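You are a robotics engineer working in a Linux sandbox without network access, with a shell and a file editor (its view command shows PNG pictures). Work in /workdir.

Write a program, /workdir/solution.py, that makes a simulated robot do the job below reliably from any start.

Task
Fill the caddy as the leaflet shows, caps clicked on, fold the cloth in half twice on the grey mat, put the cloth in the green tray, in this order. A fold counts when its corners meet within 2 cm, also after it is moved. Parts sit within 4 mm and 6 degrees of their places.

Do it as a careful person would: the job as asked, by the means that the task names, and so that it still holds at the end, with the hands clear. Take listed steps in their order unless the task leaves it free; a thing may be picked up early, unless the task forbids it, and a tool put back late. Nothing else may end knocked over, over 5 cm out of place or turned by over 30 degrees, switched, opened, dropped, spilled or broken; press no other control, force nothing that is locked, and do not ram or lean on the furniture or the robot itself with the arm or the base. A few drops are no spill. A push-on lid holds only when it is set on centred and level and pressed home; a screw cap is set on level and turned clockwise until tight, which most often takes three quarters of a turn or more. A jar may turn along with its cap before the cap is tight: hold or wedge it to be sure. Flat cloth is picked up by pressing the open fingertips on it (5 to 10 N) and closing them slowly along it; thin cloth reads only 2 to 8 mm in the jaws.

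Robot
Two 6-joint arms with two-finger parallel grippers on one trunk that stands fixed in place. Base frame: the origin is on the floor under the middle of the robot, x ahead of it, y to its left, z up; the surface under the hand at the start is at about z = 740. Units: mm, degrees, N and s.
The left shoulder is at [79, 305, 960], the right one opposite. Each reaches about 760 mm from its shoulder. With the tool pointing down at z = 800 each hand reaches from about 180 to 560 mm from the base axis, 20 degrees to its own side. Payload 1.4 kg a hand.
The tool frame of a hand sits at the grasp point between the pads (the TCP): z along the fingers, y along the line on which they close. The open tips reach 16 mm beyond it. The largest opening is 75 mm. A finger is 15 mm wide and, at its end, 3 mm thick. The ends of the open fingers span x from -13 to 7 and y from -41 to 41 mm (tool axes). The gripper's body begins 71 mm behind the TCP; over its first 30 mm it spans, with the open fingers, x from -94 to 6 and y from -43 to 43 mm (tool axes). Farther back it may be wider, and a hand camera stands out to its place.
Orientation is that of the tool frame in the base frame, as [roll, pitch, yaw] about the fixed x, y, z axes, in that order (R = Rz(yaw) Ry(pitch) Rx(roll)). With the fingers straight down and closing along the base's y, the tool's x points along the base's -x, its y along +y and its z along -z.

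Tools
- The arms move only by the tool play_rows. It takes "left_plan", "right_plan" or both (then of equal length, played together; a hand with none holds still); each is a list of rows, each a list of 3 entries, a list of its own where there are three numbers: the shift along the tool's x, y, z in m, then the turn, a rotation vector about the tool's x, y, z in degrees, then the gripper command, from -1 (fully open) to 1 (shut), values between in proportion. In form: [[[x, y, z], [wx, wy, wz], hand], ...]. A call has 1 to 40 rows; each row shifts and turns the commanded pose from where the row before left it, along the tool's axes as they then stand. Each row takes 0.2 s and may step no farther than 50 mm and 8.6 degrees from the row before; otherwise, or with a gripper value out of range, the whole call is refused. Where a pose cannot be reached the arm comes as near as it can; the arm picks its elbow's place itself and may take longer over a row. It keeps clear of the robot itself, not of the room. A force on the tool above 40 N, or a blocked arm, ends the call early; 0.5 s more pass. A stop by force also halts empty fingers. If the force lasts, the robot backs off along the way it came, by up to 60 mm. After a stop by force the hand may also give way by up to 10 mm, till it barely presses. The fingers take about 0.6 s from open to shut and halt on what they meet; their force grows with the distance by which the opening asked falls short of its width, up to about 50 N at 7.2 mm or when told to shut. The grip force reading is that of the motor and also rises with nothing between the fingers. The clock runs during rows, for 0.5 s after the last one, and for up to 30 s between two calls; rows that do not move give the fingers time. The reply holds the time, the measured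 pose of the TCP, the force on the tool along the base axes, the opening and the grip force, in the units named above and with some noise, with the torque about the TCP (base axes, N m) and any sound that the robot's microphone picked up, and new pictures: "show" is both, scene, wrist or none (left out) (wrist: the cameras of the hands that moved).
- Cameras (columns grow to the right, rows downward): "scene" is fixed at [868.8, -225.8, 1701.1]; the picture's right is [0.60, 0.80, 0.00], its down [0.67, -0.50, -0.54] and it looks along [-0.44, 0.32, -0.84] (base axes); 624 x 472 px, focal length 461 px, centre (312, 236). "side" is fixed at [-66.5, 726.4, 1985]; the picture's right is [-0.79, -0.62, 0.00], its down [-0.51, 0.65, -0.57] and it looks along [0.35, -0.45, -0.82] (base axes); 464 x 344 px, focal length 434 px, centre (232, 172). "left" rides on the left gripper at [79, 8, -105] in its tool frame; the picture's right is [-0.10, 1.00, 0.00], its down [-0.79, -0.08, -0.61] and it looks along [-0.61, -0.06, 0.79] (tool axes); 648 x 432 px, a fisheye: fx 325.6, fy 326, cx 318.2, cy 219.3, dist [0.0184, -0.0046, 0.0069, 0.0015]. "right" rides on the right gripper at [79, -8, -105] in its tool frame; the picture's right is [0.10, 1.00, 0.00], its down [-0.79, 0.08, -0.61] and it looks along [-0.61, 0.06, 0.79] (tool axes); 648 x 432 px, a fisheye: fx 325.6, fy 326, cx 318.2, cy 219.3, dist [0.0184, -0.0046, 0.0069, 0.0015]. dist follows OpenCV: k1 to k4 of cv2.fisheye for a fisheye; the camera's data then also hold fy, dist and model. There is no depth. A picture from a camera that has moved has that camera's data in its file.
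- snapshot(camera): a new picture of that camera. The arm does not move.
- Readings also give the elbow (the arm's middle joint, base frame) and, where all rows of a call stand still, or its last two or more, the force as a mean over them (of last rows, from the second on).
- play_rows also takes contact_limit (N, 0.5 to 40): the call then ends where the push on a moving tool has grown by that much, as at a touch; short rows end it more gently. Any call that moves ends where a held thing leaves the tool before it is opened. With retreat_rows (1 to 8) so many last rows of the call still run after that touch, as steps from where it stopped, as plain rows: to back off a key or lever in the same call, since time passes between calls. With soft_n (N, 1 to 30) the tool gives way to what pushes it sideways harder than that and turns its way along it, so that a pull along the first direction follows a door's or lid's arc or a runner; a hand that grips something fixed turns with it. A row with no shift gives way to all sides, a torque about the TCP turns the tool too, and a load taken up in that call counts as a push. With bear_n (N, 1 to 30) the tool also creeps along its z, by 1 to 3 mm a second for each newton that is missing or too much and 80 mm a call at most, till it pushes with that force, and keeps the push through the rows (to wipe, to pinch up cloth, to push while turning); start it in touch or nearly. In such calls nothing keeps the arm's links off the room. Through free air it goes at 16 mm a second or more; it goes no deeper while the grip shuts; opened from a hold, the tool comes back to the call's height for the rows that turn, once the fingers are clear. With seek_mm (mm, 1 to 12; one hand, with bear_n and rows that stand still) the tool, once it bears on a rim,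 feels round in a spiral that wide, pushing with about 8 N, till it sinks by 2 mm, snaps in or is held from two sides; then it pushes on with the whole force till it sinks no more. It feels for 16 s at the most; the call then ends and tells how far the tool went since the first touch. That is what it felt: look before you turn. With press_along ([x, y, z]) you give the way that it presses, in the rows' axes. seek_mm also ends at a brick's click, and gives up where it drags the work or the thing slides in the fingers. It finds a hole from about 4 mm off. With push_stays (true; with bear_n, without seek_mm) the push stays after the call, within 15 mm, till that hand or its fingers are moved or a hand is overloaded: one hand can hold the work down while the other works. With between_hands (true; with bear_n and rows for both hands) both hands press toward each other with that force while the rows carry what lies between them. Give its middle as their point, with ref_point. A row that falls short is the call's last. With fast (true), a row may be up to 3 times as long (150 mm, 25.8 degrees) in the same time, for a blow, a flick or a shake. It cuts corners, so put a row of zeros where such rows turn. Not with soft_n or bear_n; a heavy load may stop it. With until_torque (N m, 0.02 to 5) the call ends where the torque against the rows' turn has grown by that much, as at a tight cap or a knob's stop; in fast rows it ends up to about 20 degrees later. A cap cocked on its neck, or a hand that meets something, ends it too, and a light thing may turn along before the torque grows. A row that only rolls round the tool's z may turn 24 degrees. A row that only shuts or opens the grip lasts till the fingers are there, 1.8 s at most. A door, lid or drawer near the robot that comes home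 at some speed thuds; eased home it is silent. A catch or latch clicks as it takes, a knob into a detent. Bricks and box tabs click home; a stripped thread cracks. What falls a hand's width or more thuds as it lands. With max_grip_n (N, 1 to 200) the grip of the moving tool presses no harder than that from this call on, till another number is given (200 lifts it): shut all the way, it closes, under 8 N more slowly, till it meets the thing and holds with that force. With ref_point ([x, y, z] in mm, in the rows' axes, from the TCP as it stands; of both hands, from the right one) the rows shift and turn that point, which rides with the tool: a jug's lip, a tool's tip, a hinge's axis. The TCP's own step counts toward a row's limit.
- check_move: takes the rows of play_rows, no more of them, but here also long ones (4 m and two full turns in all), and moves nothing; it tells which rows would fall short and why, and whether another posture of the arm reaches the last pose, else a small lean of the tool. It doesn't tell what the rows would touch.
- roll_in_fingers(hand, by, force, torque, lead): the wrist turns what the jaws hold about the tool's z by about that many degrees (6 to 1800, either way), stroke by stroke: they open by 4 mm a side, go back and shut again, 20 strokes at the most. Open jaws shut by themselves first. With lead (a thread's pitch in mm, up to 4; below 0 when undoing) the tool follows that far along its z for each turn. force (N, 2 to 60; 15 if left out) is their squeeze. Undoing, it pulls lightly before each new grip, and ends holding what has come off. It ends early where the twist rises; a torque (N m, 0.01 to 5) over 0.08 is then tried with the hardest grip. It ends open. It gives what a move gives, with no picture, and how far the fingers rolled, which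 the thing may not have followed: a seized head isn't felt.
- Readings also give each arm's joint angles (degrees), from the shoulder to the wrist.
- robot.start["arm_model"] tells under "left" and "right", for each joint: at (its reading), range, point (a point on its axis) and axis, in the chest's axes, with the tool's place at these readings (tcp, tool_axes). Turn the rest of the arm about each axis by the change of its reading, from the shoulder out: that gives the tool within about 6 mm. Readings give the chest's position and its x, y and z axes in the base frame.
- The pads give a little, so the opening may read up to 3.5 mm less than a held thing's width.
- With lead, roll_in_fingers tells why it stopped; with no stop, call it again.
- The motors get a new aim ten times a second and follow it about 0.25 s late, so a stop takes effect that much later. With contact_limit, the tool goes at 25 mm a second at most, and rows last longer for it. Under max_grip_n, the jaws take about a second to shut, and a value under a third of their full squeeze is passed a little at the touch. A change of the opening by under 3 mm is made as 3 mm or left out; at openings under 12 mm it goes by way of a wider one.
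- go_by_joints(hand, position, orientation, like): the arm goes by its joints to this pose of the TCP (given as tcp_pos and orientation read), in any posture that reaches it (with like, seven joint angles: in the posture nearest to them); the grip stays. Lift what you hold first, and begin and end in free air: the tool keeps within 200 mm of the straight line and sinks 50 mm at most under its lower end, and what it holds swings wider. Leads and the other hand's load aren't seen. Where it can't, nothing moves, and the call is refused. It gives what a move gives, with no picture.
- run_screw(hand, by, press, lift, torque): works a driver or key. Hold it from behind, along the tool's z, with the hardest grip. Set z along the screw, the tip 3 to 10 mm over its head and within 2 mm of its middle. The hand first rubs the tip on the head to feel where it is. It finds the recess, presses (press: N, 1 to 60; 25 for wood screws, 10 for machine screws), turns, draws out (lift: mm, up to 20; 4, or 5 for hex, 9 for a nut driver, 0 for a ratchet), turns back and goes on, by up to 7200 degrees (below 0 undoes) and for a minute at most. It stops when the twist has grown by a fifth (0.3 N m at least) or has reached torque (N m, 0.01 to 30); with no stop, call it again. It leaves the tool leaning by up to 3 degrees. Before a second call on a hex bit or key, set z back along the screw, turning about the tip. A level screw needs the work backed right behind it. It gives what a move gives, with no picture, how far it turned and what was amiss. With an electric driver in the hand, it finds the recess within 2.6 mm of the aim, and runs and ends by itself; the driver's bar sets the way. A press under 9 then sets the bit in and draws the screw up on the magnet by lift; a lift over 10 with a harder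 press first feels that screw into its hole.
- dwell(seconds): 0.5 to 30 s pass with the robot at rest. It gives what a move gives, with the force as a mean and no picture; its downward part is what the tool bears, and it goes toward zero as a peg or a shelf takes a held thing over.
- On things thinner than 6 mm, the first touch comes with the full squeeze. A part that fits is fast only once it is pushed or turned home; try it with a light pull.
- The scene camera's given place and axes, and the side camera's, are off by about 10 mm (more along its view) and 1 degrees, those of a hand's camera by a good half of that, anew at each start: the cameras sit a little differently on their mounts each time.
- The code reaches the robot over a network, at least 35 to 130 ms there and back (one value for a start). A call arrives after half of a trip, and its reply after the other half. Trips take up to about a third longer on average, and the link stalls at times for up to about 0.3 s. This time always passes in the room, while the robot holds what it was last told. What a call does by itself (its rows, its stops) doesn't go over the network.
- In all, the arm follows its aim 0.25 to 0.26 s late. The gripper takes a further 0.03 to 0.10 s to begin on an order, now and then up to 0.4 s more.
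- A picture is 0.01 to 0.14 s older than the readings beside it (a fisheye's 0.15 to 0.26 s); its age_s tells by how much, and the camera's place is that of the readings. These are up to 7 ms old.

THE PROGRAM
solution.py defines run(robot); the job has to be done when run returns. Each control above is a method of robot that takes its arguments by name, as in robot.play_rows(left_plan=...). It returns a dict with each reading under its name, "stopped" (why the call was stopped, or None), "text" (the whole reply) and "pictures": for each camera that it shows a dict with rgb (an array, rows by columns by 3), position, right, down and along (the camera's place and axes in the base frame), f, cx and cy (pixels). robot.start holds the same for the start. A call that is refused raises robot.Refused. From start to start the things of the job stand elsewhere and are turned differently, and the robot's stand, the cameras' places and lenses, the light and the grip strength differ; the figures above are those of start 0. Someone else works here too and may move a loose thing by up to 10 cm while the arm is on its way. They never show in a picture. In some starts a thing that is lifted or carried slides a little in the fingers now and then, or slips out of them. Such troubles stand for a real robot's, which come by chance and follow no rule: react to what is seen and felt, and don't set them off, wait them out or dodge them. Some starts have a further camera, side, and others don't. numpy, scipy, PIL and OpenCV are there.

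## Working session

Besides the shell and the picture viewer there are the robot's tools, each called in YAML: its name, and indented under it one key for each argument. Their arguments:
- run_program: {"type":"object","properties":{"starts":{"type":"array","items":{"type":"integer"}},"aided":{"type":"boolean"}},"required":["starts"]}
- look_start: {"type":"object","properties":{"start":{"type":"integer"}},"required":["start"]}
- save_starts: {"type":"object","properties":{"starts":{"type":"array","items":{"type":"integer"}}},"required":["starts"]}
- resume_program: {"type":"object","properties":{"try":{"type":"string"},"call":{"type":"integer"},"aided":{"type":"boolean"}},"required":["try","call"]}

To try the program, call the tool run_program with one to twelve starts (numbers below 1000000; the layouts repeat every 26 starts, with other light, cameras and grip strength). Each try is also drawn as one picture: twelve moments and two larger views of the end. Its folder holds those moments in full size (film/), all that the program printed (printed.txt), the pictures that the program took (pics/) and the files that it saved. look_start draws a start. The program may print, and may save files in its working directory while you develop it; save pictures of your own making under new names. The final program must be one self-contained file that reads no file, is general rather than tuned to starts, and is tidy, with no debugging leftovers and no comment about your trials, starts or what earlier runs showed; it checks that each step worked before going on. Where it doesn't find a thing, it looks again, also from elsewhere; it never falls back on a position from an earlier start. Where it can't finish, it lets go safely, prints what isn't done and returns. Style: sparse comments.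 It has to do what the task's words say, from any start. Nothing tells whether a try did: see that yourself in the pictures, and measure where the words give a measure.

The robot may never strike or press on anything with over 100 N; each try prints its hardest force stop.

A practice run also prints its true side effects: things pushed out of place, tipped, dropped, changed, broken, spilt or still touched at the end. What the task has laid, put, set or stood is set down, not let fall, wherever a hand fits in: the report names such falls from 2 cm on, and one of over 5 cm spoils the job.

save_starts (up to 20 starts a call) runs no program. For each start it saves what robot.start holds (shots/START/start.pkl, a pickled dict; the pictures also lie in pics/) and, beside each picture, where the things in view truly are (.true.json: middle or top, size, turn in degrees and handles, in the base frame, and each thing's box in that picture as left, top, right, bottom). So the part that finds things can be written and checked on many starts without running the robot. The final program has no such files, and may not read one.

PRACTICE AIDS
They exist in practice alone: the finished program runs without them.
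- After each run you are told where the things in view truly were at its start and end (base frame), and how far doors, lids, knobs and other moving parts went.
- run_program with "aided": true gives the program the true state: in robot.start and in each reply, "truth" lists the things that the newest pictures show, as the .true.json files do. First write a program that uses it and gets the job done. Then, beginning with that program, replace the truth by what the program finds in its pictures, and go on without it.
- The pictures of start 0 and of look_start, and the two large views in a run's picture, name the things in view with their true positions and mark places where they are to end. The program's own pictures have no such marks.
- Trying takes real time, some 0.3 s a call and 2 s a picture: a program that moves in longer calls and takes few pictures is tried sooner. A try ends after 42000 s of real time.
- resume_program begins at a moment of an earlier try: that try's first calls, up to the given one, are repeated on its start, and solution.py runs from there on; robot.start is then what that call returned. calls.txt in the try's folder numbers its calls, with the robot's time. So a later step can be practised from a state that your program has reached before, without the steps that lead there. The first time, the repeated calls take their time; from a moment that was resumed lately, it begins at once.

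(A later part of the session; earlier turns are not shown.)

```bash
cd /workdir && cat src/m_cloth.py
```

```text
SIDE = 308.
HAND = {'left': 1, 'right': -1}
PEEL = [(-178, 80, 50, 40), (-130, 98, 52, 5), (-66, 68, 46, -35), (-20, 20, 26, -45)]
TWO_PLIES = 1.85
WALL = Pose([-99.5, 0, 14])


class Folder(Pincher):
    """Folds the cloth and puts it into the tray."""

    def near_corners(self):
        """The left and the right corner of the edge that faces the robot."""
        views, (x, y, _) = [], self.mat.p
        for arm in self.arms * 3:
            views += self.tour(arm, self.on_mat(-80, 60 * HAND[arm.side]), 4)
            with suppress(Stuck):
                outline, cut = cloth_outline(views, Map(x - 260, x + 300, y - 320, y + 320, 2), MAT + 2)
                corners = corners_of(outline)
                left, right = map(level, np.roll(corners, -np.argmax(corners @ [-1, 1]), 0)[:2])
                if not cut.any() and abs(norm(left - right) - SIDE) < 25:
                    self.park(arm)
                    return {self.left: left, self.right: right}
        raise Stuck('the cloth was not found lying open')

    def draw_in(self, corners):
        """Slides the cloth till its left corner lies clear of the mat's rim and within easy reach; tells whether it had to."""
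        corner, left = corners[self.left], unit(corners[self.left] - corners[self.right])
        x, y, _ = (self.mat.inv() * Pose(corner)).p
        beyond = norm((corner - SHOULDER['left'])[:2]) - 505
        shift = self.on_mat(max(x, K('inx', -155)), max(y, min(y + beyond, 165))) - corner
        if norm(shift) < 20:
            return False
        spot = corner + K('iny', 130) * np.cross(left, UP) - 35 * left + THICK[1] * UP
        arm = min(self.arms, key=lambda arm: norm(spot - SHOULDER[arm.side]))
        self.pat(arm, spot, heading(0), K('inf', 3.5), shift)
        self.tell('drawn%.0f,%.0f' % tuple(shift[:2]), None, self.look(arm))  # dev
        self.park(arm)
        return True

    def holding(self, arm, spot, way, pitch=0., also=(), lean=0.):
        """The pose that brings the held cloth to a spot."""
        pose = lambda shifts: self.posture(arm, spot, way, arm.facing, range(-60, 61, 3), pitch, 10, shifts, range(-40, 41, 10), False, lean=lean)
        with suppress(Stuck):
            return pose(also)
        return pose(())

    def pick(self, arm, corner, edges, depth, layers, facings):
        """Looks at a corner, whose edges face two ways, and scoops it up; returns its place and whether it is held."""
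        def place():
            options = []
            for twist, facing in product(range(-40, 41, 8), facings):
                with suppress(Stuck):
                    way = rot(2, twist) @ -unit(sum(edges))
                    tool, width = self.astride(arm, corner, way, facing, depth, layers)
                    options.append((slant(tool) ** 2 + .7 * (layers * twist) ** 2 + 500 * (facing != facings[0]), facing, tool, way, width))
            if not options:
                raise Stuck('the cloth is out of reach')
            _, arm.facing, *stance = min(options, key=lambda option: option[0])
            return stance

        for aside in (0, 30, 0, -30, 0):
            tool, _, width = place()
            with suppress(Stuck):
                self.hover(arm, tool.shifted(abs(aside) * UP - aside * level(tool.R[:, 0], 0)), width)
            view = self.look(arm)
            seen = cloth_corner([view], corner, *edges, self.ground(corner) + 2 * layers - 1, 60)
            self.tell('end ' + arm.side, seen, view)  # dev
            if seen is not None:
                miss = seen - corner
                corner = seen if layers == 1 else corner + miss * min(.4, 4 / max(norm(miss), 1))
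                if not aside and (layers > 1 or norm(miss) < 15):
                    break
        facings = [arm.facing]
        tool, way, width = place()
        if jaw(width) != arm.grip:
            self.grip(arm, width)
        return corner, way, self.scoop(arm, tool, way, layers)

    def unroll(self, hinges, layers):
        """Sets the held pleats down, each at a spot and facing a way; the front finger lets go, and the rear one combs and presses them flat."""
        low, wide = 4 + 3 * layers, 42
        tools = {arm: self.holding(arm, spot + low * UP, way, also=[(norm(self.insets[arm]) + 6 + 4 * layers) * way], lean=K('lean', 6)) for arm, (spot, way) in hinges.items()}
        rears = {arm: TIP - [0, np.copysign(wide / 2, tools[arm].R[:, 1] @ way), 0] for arm, (_, way) in hinges.items()}

        def poses(short, *ups):
            return {arm: [(tools[arm] * Pose(TIP - rears[arm])).shifted(max(norm(self.insets[arm]) - short, 0) * way + up * UP) for up in ups]
                    for arm, (_, way) in hinges.items()}

        persist(self.carry, {arm: [tool] for arm, tool in tools.items()}, free=False)
        for arm, tool in tools.items():
            persist(self.settle, arm, (tool * Pose(TIP)).p, TIP, 1.5, 2)
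        self.tell('laid%.0f' % slant(tool)); self.rear('laid', hinges)  # dev
        comb = K('comb', 1) if layers > 1 else -2
        persist(self.play, {arm: [arm.order] for arm in hinges}, [jaw(13)])
        persist(self.carry, poses(np.inf, comb, comb), 6, wide)
        for arm, (tool,) in poses(np.inf, comb).items():
            self.settle(arm, (tool * Pose(rears[arm])).p, rears[arm], 1.5, 1)
        self.rear('open', hinges)  # dev
        for short in K('combs', (12,)) if layers > 1 else K('comb1', (19, 12)):
            self.carry(poses(short, comb, comb, 1 - low), 5, free=False)
            self.play({arm: np.linspace(arm.order, self.bearing_on(arm, -K('iron', 1.5) * UP, rears[arm]), 4)[1:] for arm in hinges})
            self.rear('iron', hinges)  # dev
            self.carry(poses(short, 3, 3), 5, free=False)
        for arm in hinges:
            self.rise(arm)
        self.rear('up', hinges, layers > 1)  # dev

    def facings(self, arm, edge):
        """The ways round in which a hand may take its corner to lay it at an edge."""
        hand = arm.facing = HAND[arm.side]
        with suppress(Stuck):
            if slant(self.holding(arm, (edge * Pose([0, hand * SIDE / 2, 7])).p, edge.R @ heading(45 * hand))) < 25:
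                return -hand, hand
        return [-hand]

    def take_corners(self, corners, edge):
        """Each hand takes a near corner and they pull the edge between them taut."""
        axes = rot(2, bearing(corners[self.left] - corners[self.right]) - 90)
        (ahead, left, _), insets = axes.T, {}
        for more in (0, 2, 4, 6, 12, 20):
            for arm in [arm for arm in self.arms if arm not in insets]:
                hand = HAND[arm.side]
                corners[arm], _, held = self.pick(arm, corners[arm], (-ahead, hand * left), K('h', 30.5) - 1.5 * hand + more, 1, self.facings(arm, edge))
                if held:
                    insets[arm] = level(arm.grasp - corners[arm], 0) @ axes
                else:
                    self.rise(arm)
            if len(insets) == 2:
                down = {arm: arm.tool() for arm in self.arms}
                with suppress(Slipped):
                    self.carry({arm: [down[arm].shifted(30 * UP + HAND[arm.side] * left * shift) for shift in (0, 12)] for arm in self.arms}, free=False)
                log('   insets', *[v[:2].round() for v in insets.values()], 'span %.0f' % ((self.tip(self.left) - self.tip(self.right)) @ left))  # dev
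                insets = {arm: inset for arm, inset in insets.items() if arm.opening > HELD + .15}
                if len(insets) == 2:
                    self.insets, self.span = insets, norm(self.tip(self.left) - self.tip(self.right))
                    return
                self.carry({arm: [down[arm].shifted((3 if arm in insets else 30) * UP)] for arm in self.arms})
        raise Stuck('a corner of the cloth could not be picked up')

    def site(self):
        """Where the cloth's far edge is to lie, and the arm that then best reaches both its ends."""
        options = []
        for arm, x, y, yaw in product(self.arms, (15, 0, -15, -30), (-8, 7, 22), (0, -10, 10)):
            edge = self.mat * flat(x, y, 0, yaw)
            left, right = edge.carry(np.array([[0, SIDE / 2, 0], [0, -SIDE / 2, 0]]))
            tilt = lambda arm, spot, yaw, facing, *leans: slant(self.posture(arm, spot, edge.R @ heading(yaw), facing, *leans, width=60, twists=(-15, 0, 15)))
            cost = (x / 6) ** 4 + .3 * (y - 7) ** 2 + 2 * yaw ** 2 + 4 * max(445 - min(left[0], right[0]), 0) ** 2 + .7 * max(right[0] - 520, 0) ** 2
            with suppress(Stuck):
                if all(cost < option[0] for option in options):
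                    tilts = np.array([tilt(self.left, left + 20 * heading(60), 45, -1), 2.5 * tilt(arm, left, -135, 1, [0]), tilt(arm, right, -45, 1)])
                    options.append((cost + tilts @ tilts, edge, arm))
        return min(options, key=lambda option: option[0], default=(0, self.mat, self.left))[1:]

    def far_corners(self, corners, radius):
        left = unit(corners[self.left] - corners[self.right])
        for arm in self.arms:
            view = self.look(arm)
            seen = cloth_corner([view], corners[arm], np.cross(left, UP), HAND[arm.side] * left, MAT + 1, radius)
            self.tell('far ' + arm.side, seen, view)  # dev
            corners[arm] = corners[arm] if seen is None else seen
        log('  at', *(self.mat.inv().carry(np.array(list(corners.values())))[:, :2].round()))  # dev
        return Pose(sum(corners.values()) / 2, rot(2, bearing(corners[self.left] - corners[self.right]) - 90))

    def stretched(self, edge, back, up, yaw):
        """Where each hand holds its corner, and the way it faces, so far back and up from where the held edge is to lie."""
        middle = sum(self.insets.values())[1] / 2 - K('bias', 4)
        return {arm: ((edge * Pose([-back - self.insets[arm][0], middle + HAND[arm.side] * self.span / 2, up])).p,
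                      edge.R @ heading(HAND[arm.side] * yaw)) for arm in self.arms}

    def spread(self, edge, *vias):
        self.carry({arm: [self.holding(arm, *self.stretched(edge, *via)[arm]) for via in vias] for arm in self.arms}, 12, free=False)

    def fold_once(self):
        """Both hands take the near corners, draw the cloth to the near part of the mat and lay them on the far ones."""
        self.fixtures[0] = box(-2000, 2000, -2000, 2000, 0, TABLE + 22)
        goal, self.peeler = self.site()
        log('   site', (self.mat.inv() * goal).p[:2], round(bearing(goal.R[:, 0])), self.peeler.side)  # dev
        corners = self.near_corners()
        self.take_corners(self.near_corners() if self.draw_in(corners) else corners, goal)
        goal = goal * flat(-5, 6, 0, 5)
        corners = {arm: (goal * Pose([20, HAND[arm.side] * SIDE / 2, 0])).p for arm in self.arms}
        self.spread(goal, (50, 235, 0))
        miss = (goal.inv() * self.far_corners(corners, 70)).p
        self.spread(goal * flat(-np.clip(miss[0], 10, 70), -np.clip(miss[1], -30, 30), 0), (50, 235, 0), (105, 165, 0))
        self.spread(self.far_corners(corners, 70), (135, 130, 10), (65, 62, 32))
        edge = self.far_corners(corners, 40)
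        self.spread(edge, (20, 22, 45))
        self.unroll(self.stretched(edge, K('short', 4), 0, 45), 1)
        self.ends = corners
        self.tell('opened')  # dev
        ahead, left, _ = edge.R.T
        self.even_up(self.right, corners[self.right], (ahead, -left), 3, 6.5, 1, np.outer(left, left))
        top, _ = self.even_up(self.peeler, corners[self.left], (ahead, left), 11, K('close1', 8), 1)
        self.excess = np.clip(top + 11, 0, 8)

    def fold_again(self):
        """One hand peels the left end over: first toward the crease, which flips the end, then out to the right corners."""
        arm, corner, target = self.peeler, self.ends[self.left], self.ends[self.right]
        across = unit(target - corner)
        ahead = np.cross(UP, across)
        self.park(self.other(arm))
        for depth in K('deep', (35, 39, 46)):
            corner, way, held = self.pick(arm, corner, (ahead, -across), depth, 2, [1])
            down = arm.tool()
            persist(self.carry, {arm: [down.shifted(22 * UP + 5 * way), self.holding(arm, level(arm.grasp + 42 * way, MAT + 38), way)]}, 12)
            view = self.look(arm)
            self.tell('raised', None, view)  # dev
            if held and not self.left_behind(view, corner + 25 * way, way):
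                break
            persist(self.carry, {arm: [down.shifted(22 * UP + 9 * way), down.shifted(2 * UP + 6 * way)]}, 8, free=False)
            persist(self.carry, {arm: [down.shifted(4 * UP + way * (6 - depth / 2))]}, 5, depth)
            self.rise(arm)
            self.excess = min(self.excess + 4, 8)
        else:
            raise Stuck('the two left corners could not be picked up')
        inset = self.insets[arm] = level(arm.grasp - corner, 0)
        out = unit(ahead + across)
        hinge = target + (inset @ ahead + K('hx', -2)) * ahead - (inset @ across - K('hy', 0)) * across
        hinge -= out * (self.excess + np.interp(slant(self.holding(arm, hinge + 10 * UP, out)), [5, 15, 45], K('hu', [4, 8, 15])))
        log('   inset %.0f %.0f excess %.0f' % (inset @ ahead, inset @ across, self.excess))  # dev
        self.carry({arm: [self.holding(arm, hinge + on * across - back * ahead + up * UP, rot(2, -yaw) @ across) for on, back, up, yaw in K('peel', PEEL)]}, K('step', 12))
        self.unroll({arm: (hinge, out)}, 2)
        tips = self.even_up(self.right, target, (ahead, across), K('in2', -1) + self.excess / 2, K('close', 6), 3)
        self.stack = target + np.clip(np.mean(tips), -4, 1.5) * out, (ahead, across)

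    def even_up(self, arm, corner, edges, inset, leeway, below, ways=np.eye(3)):
        """Slides the top layer till its tip lies so far inside the corner of the layers below.

        Returns how far beyond that corner the top layer and the outermost one then reach."""
        out, tips = unit(sum(edges)), (-inset, 0)
        self.park(self.other(arm))
        with suppress(Stuck):
            for tries_left in range(K('slides', 1) + below, -1, -1):
                view = self.watch(arm, corner - 15 * out)
                outmost, top = cloth_corner([view], corner, *edges, corner[2] + 3), top_corner(view, corner, out, 14 + 6 * below)
                self.tell('above', None, view); C = self.corners(); lo, hi = (2, 3) if norm(C[0] - C[1]) < 150 else (3, 0) if norm(C[3] - corner) < 100 else (2, 1)  # dev
                uv = lambda p: None if p is None else (np.array([out, np.cross(UP, out)]) @ (p - C[lo])).round()  # dev
                log('    c%d%d' % (lo, hi), uv(corner), 'outmost', uv(outmost), 'top', uv(top), uv(C[hi])); top = level(C[hi], corner[2]) if K('truth', 0) else top  # dev
                outmost = corner if outmost is None else level(outmost, corner[2])
                if below == 1 and max(edges @ (outmost - corner)) > 3.5:
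                    top = outmost
                if top is None:
                    break
                tips = ([top, outmost] - corner) @ out
                spare = max(tips[1] - 6, 0) * (norm(outmost - top) > 8)
                shift = ways @ (corner + np.clip(tips[0], -inset - spare, -inset) * out - top)
                if norm(shift) < leeway or not tries_left:
                    break
                self.pat(arm, top - 28 * out + 4 * UP, out, K('fs', 1.), shift * min(1, 18 / norm(shift)))
        return tips

    def left_behind(self, view, corner, inward, share=.5):
        """Tells whether a picture still shows cloth where a corner lay."""
        spots = corner + np.concatenate([depth * rot(2, np.arange(-30, 31, 10)) @ unit(inward) for depth in (12, 15, 18)])
        log('   blue %.2f' % blueness(view, spots), view.sees(spots).sum())  # dev
        return blueness(view, spots) > share

    def tray_place(self):
        return flat(*self.tray.pose.p[:2], TABLE, (bearing(self.tray.pose.R[:, 0]) + 45) % 90 - 45)

    def tray_grip(self, place, goal):
        """The poses in which the right hand holds the tray's near wall before and after it has slid, and turned as far as may be."""
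        arm, options, shift = self.right, [], goal.p - place.p
        for facing in (1, -1):
            with suppress(Stuck):
                tool = self.posture(arm, (place * WALL).p, place.R[:, 0], facing, also=[40 * UP, 1.1 * shift, shift + 40 * UP], width=26, skip=[self.tray])
                for part in (1, .5, 0):
                    end = Pose(goal.p, rot(2, part * bearing(goal.R[:, 0] @ place.R)) @ place.R) * place.inv() * tool
                    options += [(slant(tool) - 60 * part - 5 * facing, tool, end)] * bool(arm.slack(arm.joints(end)) > 2)
        if not options:
            raise Stuck('the tray is out of reach')
        return min(options, key=lambda option: option[0])[1:]

    def shift_tray(self, goal):
        arm = self.right
        for attempt in range(5):
            self.park(self.left)
            place = self.tray_place()
            if norm(goal.p - place.p) < 22 + 2 * attempt and abs(bearing(goal.R[:, 0] @ place.R)) < 11 + 3 * attempt:
                return
            tool, end = self.tray_grip(place, goal)
            self.grip(arm, 26)
            self.travel(arm, arm.joints(tool * Pose(-35 * UP)))
            self.settle(arm, (tool * Pose(TIP - 30 * UP)).p, TIP, 2)
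            with suppress(Halted):
                self.glide(arm, tool, 10)
                self.grip(arm, 0, 6, max_grip_n=12)
                self.glide(arm, end, 8, False)
            self.tray.pose = (end * tool.inv() * self.tray.pose).shifted(level(self.tip(arm) - (end * Pose(TIP)).p, 0))
            self.grip(arm, 26)
            self.glide(arm, arm.tool() * Pose(-40 * UP))
            self.find(self.tray)
            log('   tray tilt %.0f' % slant(tool), (self.tray_place().p - goal.p)[:2].round(), '%.0f -> %.0f (%.0f)' % tuple(bearing(p.R[:, 0]) for p in (place, self.tray_place(), goal)))  # dev
        raise Stuck('the tray could not be slid along')

    def dock(self, corner):
        """A place for the tray beside the mat, within reach and with its diagonal toward the pack."""
        y = self.on_mat(0, -322)[1]
        easy, utmost = SHOULDER['right'][0] + np.sqrt(np.square([490, 512]) - (y - SHOULDER['right'][1]) ** 2)
        x = np.clip(self.tray.pose.p[0], min(corner[0] + 70, easy), np.clip(corner[0] + 70, easy, utmost))
        return flat(x, y, TABLE, np.clip(.4 * (bearing([x, y] - corner[:2]) + 45), -14, 0))

    def trailing(self, spot, way, vias):
        """Poses, so far back and up from a spot, in which the right hand holds the corners along the slope of the pack behind them."""
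        return [self.holding(self.right, spot - back * way + up * UP, np.cross(UP, way), pitch=K('pitch', 27) + up * K('slope', .25)) for back, up in vias]

    def all_lifted(self, corner, edges):
        """The left camera looks under the lifted corners for one that has stayed."""
        out, stayed = unit(sum(edges)), False
        with suppress(Stuck):
            view = self.watch(self.left, corner, 130 * edges[0] - 310 * edges[1] + 250 * UP)
            self.tell('lifted', None, view)  # dev
            stayed = self.left_behind(view, corner - 3 * out, rot(2, -12) @ -out, .8)
        self.park(self.left)
        return not stayed

    def nip(self, corner, edges):
        """The right hand takes the very tips of the corners between its fingers, which twists them but leaves no crease."""
        arm, out = self.right, unit(sum(edges))
        arm.facing = -1
        grip = lambda spot, width: self.posture(arm, spot, np.cross(UP, out), -1, [0], K('pitch', 27), width, [40 * UP], (0, -8, 8, -16, 16))
        for depth, force in zip(K('d', (6, 9, 12, 16)), K('fn', (3.5, 6, 8, 8))):
            self.hover(arm, grip(corner - depth * out, 70), 70)
            view = self.look(arm)
            outmost = cloth_corner([view], corner, *edges, MAT + 5)
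            self.tell('stack', [corner] + [outmost] * (outmost is not None), view)  # dev
            outmost = corner if outmost is None else outmost
            spot = corner - depth * out
            width = np.clip(26 + 2.83 * max(edges @ (outmost - spot)), 50, 72)
            self.grip(arm, width)
            if self.straddle(arm, grip(spot, width), force) and (arm.opening > TWO_PLIES or depth > 8):
                self.tell('gripped')  # dev
                gripped, down, lift = arm.opening, arm.tool(), self.trailing(level(self.tip(arm)), out, K('lift', [(0, 20), (6, 45), (20, 70)]))
                with suppress(Slipped):
                    self.carry({arm: lift}, 8)
                    if arm.opening > HELD and (2.55 > arm.opening > gripped - .4 or self.all_lifted(corner, edges)):
                        return
                    self.carry({arm: lift[::-1] + [down.shifted(2 * UP)]}, 8, free=False)
            self.carry({arm: [arm.tool()] * 4}, 5, 45)
            self.rise(arm)
        raise Stuck('the corners of the pack could not be picked up')

    def tow(self):
        """Draws the pack low over the rim into the tray, so that the upper layers ride along, and lets go."""
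        arm, start, tray = self.right, level(self.tip(self.right), TABLE + 4), self.tray_place()
        way = tray.R @ heading(-45)
        skew = bearing(tray.p + 112 * way - start) - bearing(way)
        spot = level(tray.p + K('corner', 110) * rot(2, np.clip(skew / 4, -3, 3)) @ way, TABLE + 4)
        last, high = rot(2, -skew / 3) @ way, K('high', 75)
        first = spot - 105 * last - start
        log('   drape skew %.0f' % skew, 'tilt %.0f' % slant(self.trailing(spot, way, [(0, 7)])[0]))  # dev
        self.carry({arm: self.trailing(start, unit(first), [(-25, high), (20 - norm(first), high)])
                    + self.trailing(spot, last, [(85, high - 15), (30, 35)]) + self.trailing(spot, way, [(0, K('drop', 7))])}, 12)
        self.turned = rot(2, bearing(way) + skew / 4 + 45)  # dev
        self.tell('down')  # dev
        self.grip(arm, 28)
        spot = level(self.tip(arm), TABLE + 4)
        self.carry({arm: self.trailing(spot, way, [(0, 22), (0, 57)])})
        self.tell('freed')  # dev
        return spot, way

    def tips(self, corner, edges):
        """How high the corners stand, and how far the top one lies from the outermost; from two pictures."""
        out = unit(sum(edges))
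        views = [self.watch(self.right, corner, offset) for offset in (170 * (UP - out), 200 * UP)]
        aslant, above = [cloth_corner([view], corner + 20 * out, *edges, corner[2], 70) for view in views]
        self.tell('aslant', None, views[0])  # dev
        if above is None:
            raise Stuck('the corners were not seen')
        aslant, top = corner + 60 * out if aslant is None else aslant, top_corner(views[1], corner, out, 32)
        slopes = [(tip - view.pose.p) @ out / (view.pose.p - corner)[2] for tip, view in zip((aslant, above), views)]
        return (above - aslant) @ out / (slopes[1] - slopes[0]), 0 * UP if top is None else level(top - above, 0)

    def flatten(self, corner, out):
        """Smooths the corners if they stand up or have parted, and evens them up."""
        edges = rot(2, np.array([45, -45])) @ out
        height, lag = self.tips(corner, edges)
        log('    height %.0f lag %.0f' % (height, norm(lag)), (self.corners()[[2, 1, 0, 3], 2] - corner[2]).round())  # dev
        if height > K('stand', 18) or norm(lag) > K('lag', 16):
            aside = (lag - lag @ out * out) / 3
            self.pat(self.right, corner + aside - K('patat', 10) * out + 3 * UP, out, K('patf', 2.5), skim=K('skim', 32))
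            self.tell('patted')  # dev
            height, lag = self.tips(corner, edges)
            log('    height %.0f lag %.0f' % (height, norm(lag)), (self.corners()[[2, 1, 0, 3], 2] - corner[2]).round())  # dev
        if norm(lag) > 12:
            self.even_up(self.right, corner, edges, K('in3', 2), K('close3', 7), 3)

    def stow(self):
        """The right hand draws the tray within reach, tows the pack into it and slides it back."""
        corner, edges = self.stack
        self.find(self.tray)
        home = self.tray_place()
        self.shift_tray(self.dock(corner))
        self.nip(corner, edges)
        corner, out = self.tow()
        with suppress(Stuck):
            self.flatten(corner, out)
        self.shift_tray(home)
        if blueness(self.find(self.tray), self.tray.pose.carry(circle(0, 0, 8, 45))) < .8:
            raise Stuck('the cloth does not lie in the tray')
```

```bash
cd /workdir && cat src/l_pinch.py && cat src/n_run.py
```

```text
TIP = np.array([.75, 0, 16])
LEANS = range(-30, 61, 3)
HELD = 1.1
THICK = {1: 1.5, 2: 2.6, 4: 3.3}
PRESS = {1: (2, 8), 2: (1.5, 3.5), 4: (3.5, 10)}


def fingertip(R):
    """The lowest point of the shut fingers, in the tool's axes."""
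    return TIP + np.multiply.outer(np.clip(R[..., 2, 0] / .1, -1, 1), [-6.25, 0, 0])


def slant(tool):
    return float(np.degrees(np.arccos(-tool.R[2, 2])))


def within_reach(arm, tool):
    """The pose, tilted about the fingertips if the arm does not reach it otherwise."""
    tip = tool * Pose(TIP)
    tilts = np.outer(sorted(range(-20, 31, 2), key=abs), unit(np.cross(tip.p - SHOULDER[arm.side], UP)))
    tools = Pose(tip.p, turn(tilts) @ tip.R) * Pose(-TIP)
    return tools[int(np.argmax(arm.slack(arm.joints(tools)) > -3))]


def persist(move, *args, **options):
    """Goes on with a move during which the cloth may leave the fingers."""
    for _ in range(3):
        with suppress(Slipped):
            return move(*args, **options)


def level(spot, z=MAT):
    return np.r_[spot[:2], z]


def cloth_corner(views, rough, one, other, z, radius=40.):
    """Where the cloth's edges that face the two directions meet near a spot; None if that is out of sight."""
    grid = Map(rough[0] - 2 * radius, rough[0] + 2 * radius, rough[1] - 2 * radius, rough[1] + 2 * radius, 1.)
    layers = tint(grid.layers(views, z), 'cloth')
    blue = cv2.morphologyEx(np.uint8(cv2.GaussianBlur(np.float32(consensus(layers)), (0, 0), .8) > .5), cv2.MORPH_OPEN, np.ones((3, 3), np.uint8))
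    _, labels, stats, _ = cv2.connectedComponentsWithStats(blue)
    if stats[1:, 4].max(initial=0) < 500:
        return None
    points = grid.spots(z)[labels == 1 + stats[1:, 4].argmax()]
    tip = points[(points @ (one + other)).argmax()]
    near = points[norm(points - tip) < 20] - tip
    corner = tip + one * np.percentile(near @ one, 99.5) + other * np.percentile(near @ other, 99.5)
    unseen = np.isnan(layers).all(0)[norm(grid.xy - corner[:2]) < 5]
    return None if unseen.any() or norm((corner - rough)[:2]) > radius else level(corner)


def top_corner(view, rough, out, radius):
    """The tip of the pack's top layer near a corner that points a way, by the shade along its edges; None if it is not seen."""
    grid = Map(-80, 25, -80, 25, .5)
    spots = rough + grid.spots(8) @ rot(2, 45 - bearing(out))
    colour, seen = sample(view.colour, view.pixels(spots)), view.sees(spots)
    shade, blue = np.log(colour.sum(-1) + .05), cv2.GaussianBlur(np.float32(tint(colour, 'cloth')), (0, 0), 1.5)
    grain = np.abs(cv2.GaussianBlur(shade, (0, 0), 2) - cv2.GaussianBlur(shade, (0, 0), 4))[(blue > .9) & seen]
    shade /= np.clip(np.median(np.r_[grain, 0]) / .0065, 1, 1.8)
    offsets = Map(-36, 36.1, -36, 36.1, .5).xy
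    smear = lambda image, weight: cv2.filter2D(np.float32(image), -1, np.float32(share(weight)))

    def edge(across, along):
        band = lambda image, at: smear(image, np.exp(-((across - at) / .8) ** 2 - (along / 4) ** 2)[50:-50, 50:-50])
        step = band(shade, -1.2) - band(shade, 1.2) - .3 * (band(shade, -4) - band(shade, 4))
        on_cloth = band(blue, 2.5) ** 2
        sure = (np.clip((step - .012) / .04, 0, 1) * on_cloth + .45 * (1 - on_cloth)) * band(blue, -2) ** 2 * (band(seen, 0) > .99)
        return smear(sure, np.exp(-(across / .6) ** 2 + along / 25) * (along < 0))

    one, other = (np.max([edge(*np.moveaxis(axes @ rot(2, angle)[:2, :2], -1, 0)) for angle in range(-21, 22, 3)], 0) for axes in (offsets, offsets[..., ::-1]))
    score = (2 * np.sqrt(np.abs(one * other)) - .001 * grid.xy.sum(-1)) * (norm(grid.xy + radius / 4) < radius)
    return level(spots.reshape(-1, 3)[score.argmax()], rough[2]) if score.max() > .6 else None


def blueness(view, spots):
    """The share of the spots in sight that have the cloth's colour."""
    seen = view.sees(spots)
    return float(np.sum(tint(sample(view.colour, view.pixels(spots)), 'cloth') * seen) / max(seen.sum(), 1))


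class Pincher(Filler):
    """Picks up, carries and smooths cloth."""

    def tip(self, arm):
        return (arm.tool() * Pose(TIP)).p

    def off_mat(self, spot):
        return np.abs(self.mat.inv().carry(spot[None])[0, :2]).max() - MAT_HALF

    def ground(self, spot):
        return MAT if self.off_mat(spot) < 4 else TABLE

    def posture(self, arm, spot, way, facing, leans=LEANS, pitch=0., width=40., also=(), twists=(0,), apart=True, skip=(), lean=0.):
        """A pose that brings the fingertips to a spot, closing along the way, tilted and twisted as little as reach and room allow.

        The same axes must also serve at the given shifts from the spot."""
        leaned, pitched, twisted = np.array(list(product(leans, range(-39, 64, 3), twists)), float).T
        R = turn(np.outer(twisted, UP)) @ turn(np.outer(-leaned, np.cross(UP, way))) @ aim(bearing(way) + 90 * facing, pitched)
        tools = Pose(spot - R @ TIP + 6.25 * np.abs(R[:, 2, :1]) * UP, R)
        cost = (leaned - lean) ** 2 + .4 * (pitched - pitch) ** 2 + .5 * twisted ** 2 + (twisted / 6.5) ** 4
        joints = [arm.joints(tools.shifted(shift)) for shift in [0 * UP, *also]]
        good = np.nonzero(np.all([arm.slack(q) >= 4 for q in joints], 0))[0]
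        good = good[np.argsort(cost[good])][:800]
        for q in joints * bool(len(good)):
            balls = arm.balls(q[good], width)
            height = np.where(balls[..., 3] > 0, balls[..., 2] - balls[..., 3] - MAT - 15, np.inf).min(-1)
            room = np.minimum(gap(self.obstacles(arm, skip)[1:], balls, 15), height + 5)
            if apart:
                room = np.minimum(room, gap(self.other(arm).solids(), balls, 55) - 40)
            cost[good] += np.where(room > 4, 3 * (15 - room) ** 2, np.inf)
        if np.isinf(cost[good].min(initial=np.inf)):
            raise Stuck('the cloth is out of reach')
        return tools[good[cost[good].argmin()]]

    def carry(self, vias, step=15., width=None, free=True):
        """Takes each arm straight from pose to pose, all in step, while the fingers may open to a width."""
        paths, last = {arm: [] for arm in vias}, {arm: arm.tool() for arm in vias}
        for goals in zip(*([within_reach(arm, tool) for tool in tools] for arm, tools in vias.items())):
            n = int(max(max(norm(goal.p - last[arm].p) / step, norm(turn_of(last[arm].R.T @ goal.R)) / 5) for arm, goal in zip(vias, goals))) + 1
            for arm, goal in zip(vias, goals):
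                path = arm.joints(last[arm].toward(goal, np.arange(n + 1) / n))
                good = np.nonzero(arm.slack(path) > -3)[0]
                if not len(good):
                    raise Stuck('the cloth is out of reach')
                paths[arm] += list(resample(path[good], np.interp(np.arange(1, n + 1), good, np.arange(len(good)))))
                last[arm] = goal
        if width is None:
            self.follow({arm: np.array(path) for arm, path in paths.items()}, free)
        else:
            self.play({arm: arm.orders(path) for arm, path in paths.items()}, [arm.grip] + [jaw(opening) for opening in np.linspace(max(arm.opening, 13), width, len(paths[arm]) - 1)])

    def touch(self, arm, tool, force, point=None):
        """Lowers the fingertips to a pose and presses with them."""
        point = fingertip(tool.R) if point is None else point
        self.carry({arm: [tool.shifted(12 * UP)]}, 20)
        self.settle(arm, tool.p + tool.R @ point + 10 * UP, point, 1.2)
        self.nudge(arm, -11 * UP, point, free=False)
        self.play({arm: np.linspace(arm.order, self.bearing_on(arm, force, point), 4)[1:]})

    def sideways(self, arm, shift):
        """The change of the motor orders that shifts the fingertips a little."""
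        return np.r_[np.linalg.solve(arm.levers(fingertip(arm.tool().R))[:, :3], shift), 0, 0, 0]

    def astride(self, arm, edge, way, facing, depth, layers):
        """The pose and opening with one fingertip outside an edge, clear of the mat's rim, and the other so deep on the cloth."""
        out = min(range(6, 23, 4), key=lambda out: -4 < self.off_mat(edge - out * way) < 10)
        outer, inner, width = self.ground(edge - out * way), self.ground(edge + depth * way) + THICK[layers], depth + out
        spot = level(edge + way * (depth - out) / 2, (outer + inner) / 2)
        tool = self.posture(arm, spot, way, facing, [np.degrees((inner - outer) / width)], width=width, also=[40 * UP, way * width / 2])
        return tool.shifted(level(tool.R[:, 0], 0) * np.clip(25 * tool.R[2, 0], K('side', -9), 4.5)), width

    def rise(self, arm, height=35.):
        goal = self.tip(arm) + height * UP
        for _ in range(3):
            with suppress(Halted):
                return self.nudge(arm, goal - self.tip(arm), TIP, 3)

    def hover(self, arm, tool, width):
        self.grip(arm, width, max_grip_n=200)
        self.travel(arm, arm.joints(tool.shifted(40 * UP)))

    def watch(self, arm, spot, offset=200 * UP):
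        """A picture of a spot from about so far off, past the open fingers."""
        draw = lambda low, high: self.chance.uniform(low, high, 4000)
        R = turn(np.degrees(np.arccos(unit(offset)[2])) * unit(np.cross(UP, offset))) @ aim(draw(-180, 180), draw(-40, 5), draw(-22, 22))
        offsets = -norm(offset) * R @ SIGHT
        q = arm.joints(Pose(spot + offsets - R @ arm.mount.p, R))
        cost, good = norm((q - arm.q) * EFFORT) / 6 + norm(offsets - offset), np.nonzero(arm.slack(q) > 5)[0]
        good = good[np.argsort(cost[good])][:300]
        if len(good):
            balls = arm.balls(q[good], OPEN)
            good = good[(gap(self.obstacles(arm), balls) > 12) & (gap(self.other(arm).solids(), balls, 50) > 40)]
        if not len(good):
            raise Stuck('no camera can be brought over the cloth')
        self.travel(arm, q[good[0]])
        self.grip(arm, OPEN)
        return self.look(arm)

    def drag(self, arm, goal):
        """Slides fingertips that bear on the cloth."""
        for _ in range(3):
            miss = level(goal - self.tip(arm), 0)
            if norm(miss) > 2.5:
                self.play({arm: arm.order + np.outer([.33, .67, 1], self.sideways(arm, miss))})

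    def pat(self, arm, spot, out, force=3.5, shift=0 * UP, skim=0.):
        """Presses the shut fingers on the cloth, and slides its top layer along; first they may skim outward over it, to uncurl it."""
        tool = self.posture(arm, spot, np.cross(UP, out), -1, [0], 8, 0, [40 * UP, shift - skim * out], (0, -8, 8, -16, 16))
        self.hover(arm, tool.shifted(-skim * out), 0)
        if skim:
            self.carry({arm: [tool.shifted(14 * UP - skim * out)]})
            self.settle(arm, (tool * Pose(TIP)).p + K('skim0', 10) * UP - skim * out, TIP, 1.5, 2)
            self.tell('skim0')  # dev
            self.carry({arm: [tool.shifted(K('skim1', 5) * UP)]}, 5, free=False)
            self.tell('skim1')  # dev
        self.touch(arm, tool, -force * UP)
        for goal in np.linspace(self.tip(arm), self.tip(arm) + shift, int(norm(shift) / 20) + 2)[1:]:
            self.drag(arm, goal)
        self.relax(arm)
        self.rise(arm)

    def scoop(self, arm, tool, way, layers):
        """The inner finger holds the cloth down while the outer one sweeps the edge up against it; tells whether that caught it.

        The hand's lean keeps the outer finger on the ground, also up the mat's edge."""
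        self.touch(arm, tool, PRESS[layers] @ np.array([way, -UP]))
        self.fingers(arm, way)  # dev
        widths, tool = np.r_[np.linspace(arm.opening, 13, int(arm.opening / 5)), 0, 0, 0], arm.tool()
        pin = self.tip(arm) + way * arm.opening / 2
        drops = [self.ground(pin) + THICK[layers] - self.ground(pin - (width - 6 * (width < widths[0])) * way) for width in widths]
        leans = np.degrees(drops / np.maximum(widths, 16) - drops[0] / widths[0]).clip(max=90 * (layers > 1 or drops[0] > THICK[1] + 1))
        tools = Pose(pin - np.outer(widths / 2, way), turn(np.outer(leans, np.cross(way, UP))) @ tool.R) * Pose(-TIP)
        changes = arm.joints(tools) - arm.joints(tool)
        if not np.isfinite(changes).all():
            changes = np.outer((widths[0] - widths) / 2, self.sideways(arm, way))
        with suppress(Slipped):
            self.play({arm: arm.order + changes[1:]}, [arm.grip] + [jaw(width) for width in widths[1:-1]])
        self.fingers(arm, way)  # dev
        return self.clinch(arm)

    def straddle(self, arm, tool, force):
        """Both fingers slide over the ground and gather what lies between them; tells whether they hold it."""
        self.touch(arm, tool, -7 * UP)
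        self.play({arm: np.linspace(arm.order, self.bearing_on(arm, -force * UP, fingertip(tool.R)), 3)[1:]})
        self.fingers(arm, tool.R[:, 1])  # dev
        widths = np.r_[np.linspace(arm.opening, 13, int(arm.opening / 6))[1:], 0, 0]
        with suppress(Slipped):
            self.play({arm: [arm.order] * len(widths)}, [jaw(width) for width in widths])
        self.fingers(arm, tool.R[:, 1])  # dev
        return self.clinch(arm)

    def clinch(self, arm):
        """Sees that the fingers are shut, and stops pressing down; tells whether they hold cloth."""
        if arm.opening > 5:
            self.grip(arm, 0)
        arm.grasp = self.tip(arm)
        with suppress(Slipped):
            self.relax(arm)
        return HELD < arm.opening < 9
class Job(Folder):
    def survey(self):
        self.calibrate()
        self.furnish()

    def clear_off(self):
        for arm in self.arms:
            with suppress(Stuck):
                self.park(arm)
        self.park(self.left)

    def give_up(self):
        """Sets down whatever the hands hold, and takes them away."""
        self.rescue()
        arms = [arm for arm in self.arms if not arm.held and HELD < arm.opening < 9]
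        with suppress(Stuck):
            if arms:
                self.carry({arm: [arm.tool().shifted((MAT + 35 - self.tip(arm)[2]) * UP)] for arm in arms})
        for arm in arms:
            with suppress(Stuck):
                self.grip(arm, 40)
                self.rise(arm)
        with suppress(Stuck):
            self.clear_off()


def run(robot):
    job = Job(robot)
    steps = {'finding the things': job.survey, 'filling the caddy': job.fill, 'the first fold': job.fold_once,
             'the second fold': job.fold_again, 'putting the cloth into the tray': job.stow}
    for k, step in enumerate(steps.values()):
        try:
            step()
            job.clear_off()
        except Stuck as trouble:
            job.give_up()
            print(f'Stopped, as {trouble}. Not done: ' + ', '.join(list(steps)[k:]))
            return
    print('Done')
```

```bash
cd /workdir && ./var.sh none "[{}]" dbg cdbg cgo && cat sm.sh uv.sh && wc solution.py
```

```text
#!/bin/bash
# sm.sh RUN : short summary of the logs of a run
for d in runs/$1_start*; do echo "== $d"; grep -a "STUCK\|JUMP\|BRING\|^stand\|Error\|^[a-z ]* [2-9] [0-9]*$" $d/out.txt | cut -c1-${2:-110} | head -${3:-12}; echo "snap at: $(grep -a 'press.* 1$' $d/out.txt | awk '{print $2}' | tr '\n' ' ') last: $(grep -a ^checkpoint $d/out.txt | tail -1)"; done
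#!/bin/bash
# uv.sh RUN [tags] : (u,v,z) of c0|c1|c3 against c2
python3 - "$@" <<'PY'
import sys,glob,re,numpy as np
tags=sys.argv[2:] or ['FOLD_AGAIN','STOW']
for d in sorted(glob.glob(f'runs/{sys.argv[1]}_start*'),key=lambda d:int(d.split('start')[1].split('_')[0])):
    out=d.split('start')[1]+':'
    for l in open(d+'/out.txt',errors='ignore').read().split('\n'):
        l=re.sub(r' +',' ',l).strip();w=l.split(' ')[0]
        if w=='VARIANT' and '{}' not in l: out+=' '+re.sub(r"[' :{}]|steps.*?\],?",'',l[8:])
        if w=='FOLD_ONCE': out+=' F1 '+'|'.join(re.sub(' ','',p).rsplit(',',1)[0] for p in l.split('|')[1:3])
        if any(w.startswith(t) for t in tags) and 'SPREAD' in l:
            P=[np.array(p.split(','),float) for p in l.split('|')[1:4]];m=re.search(r'SPREAD (\d+) xy (\d+) top (\S+)',l)
            out+=' %s '%{'FOLD_AGAIN':'F2'}.get(w,w)+'|'.join('%d,%d,%d'%(round((p[0]-p[1])*.707),round((p[0]+p[1])*.707),p[2]) for p in P)+' S%s/%s'%(m[1],m[2])
        if w in('STUCK','Traceback') and not l[-1].isdigit(): out+=' '+l[:44]
    print(out)
PY
  2787  19085 151168 solution.py
```

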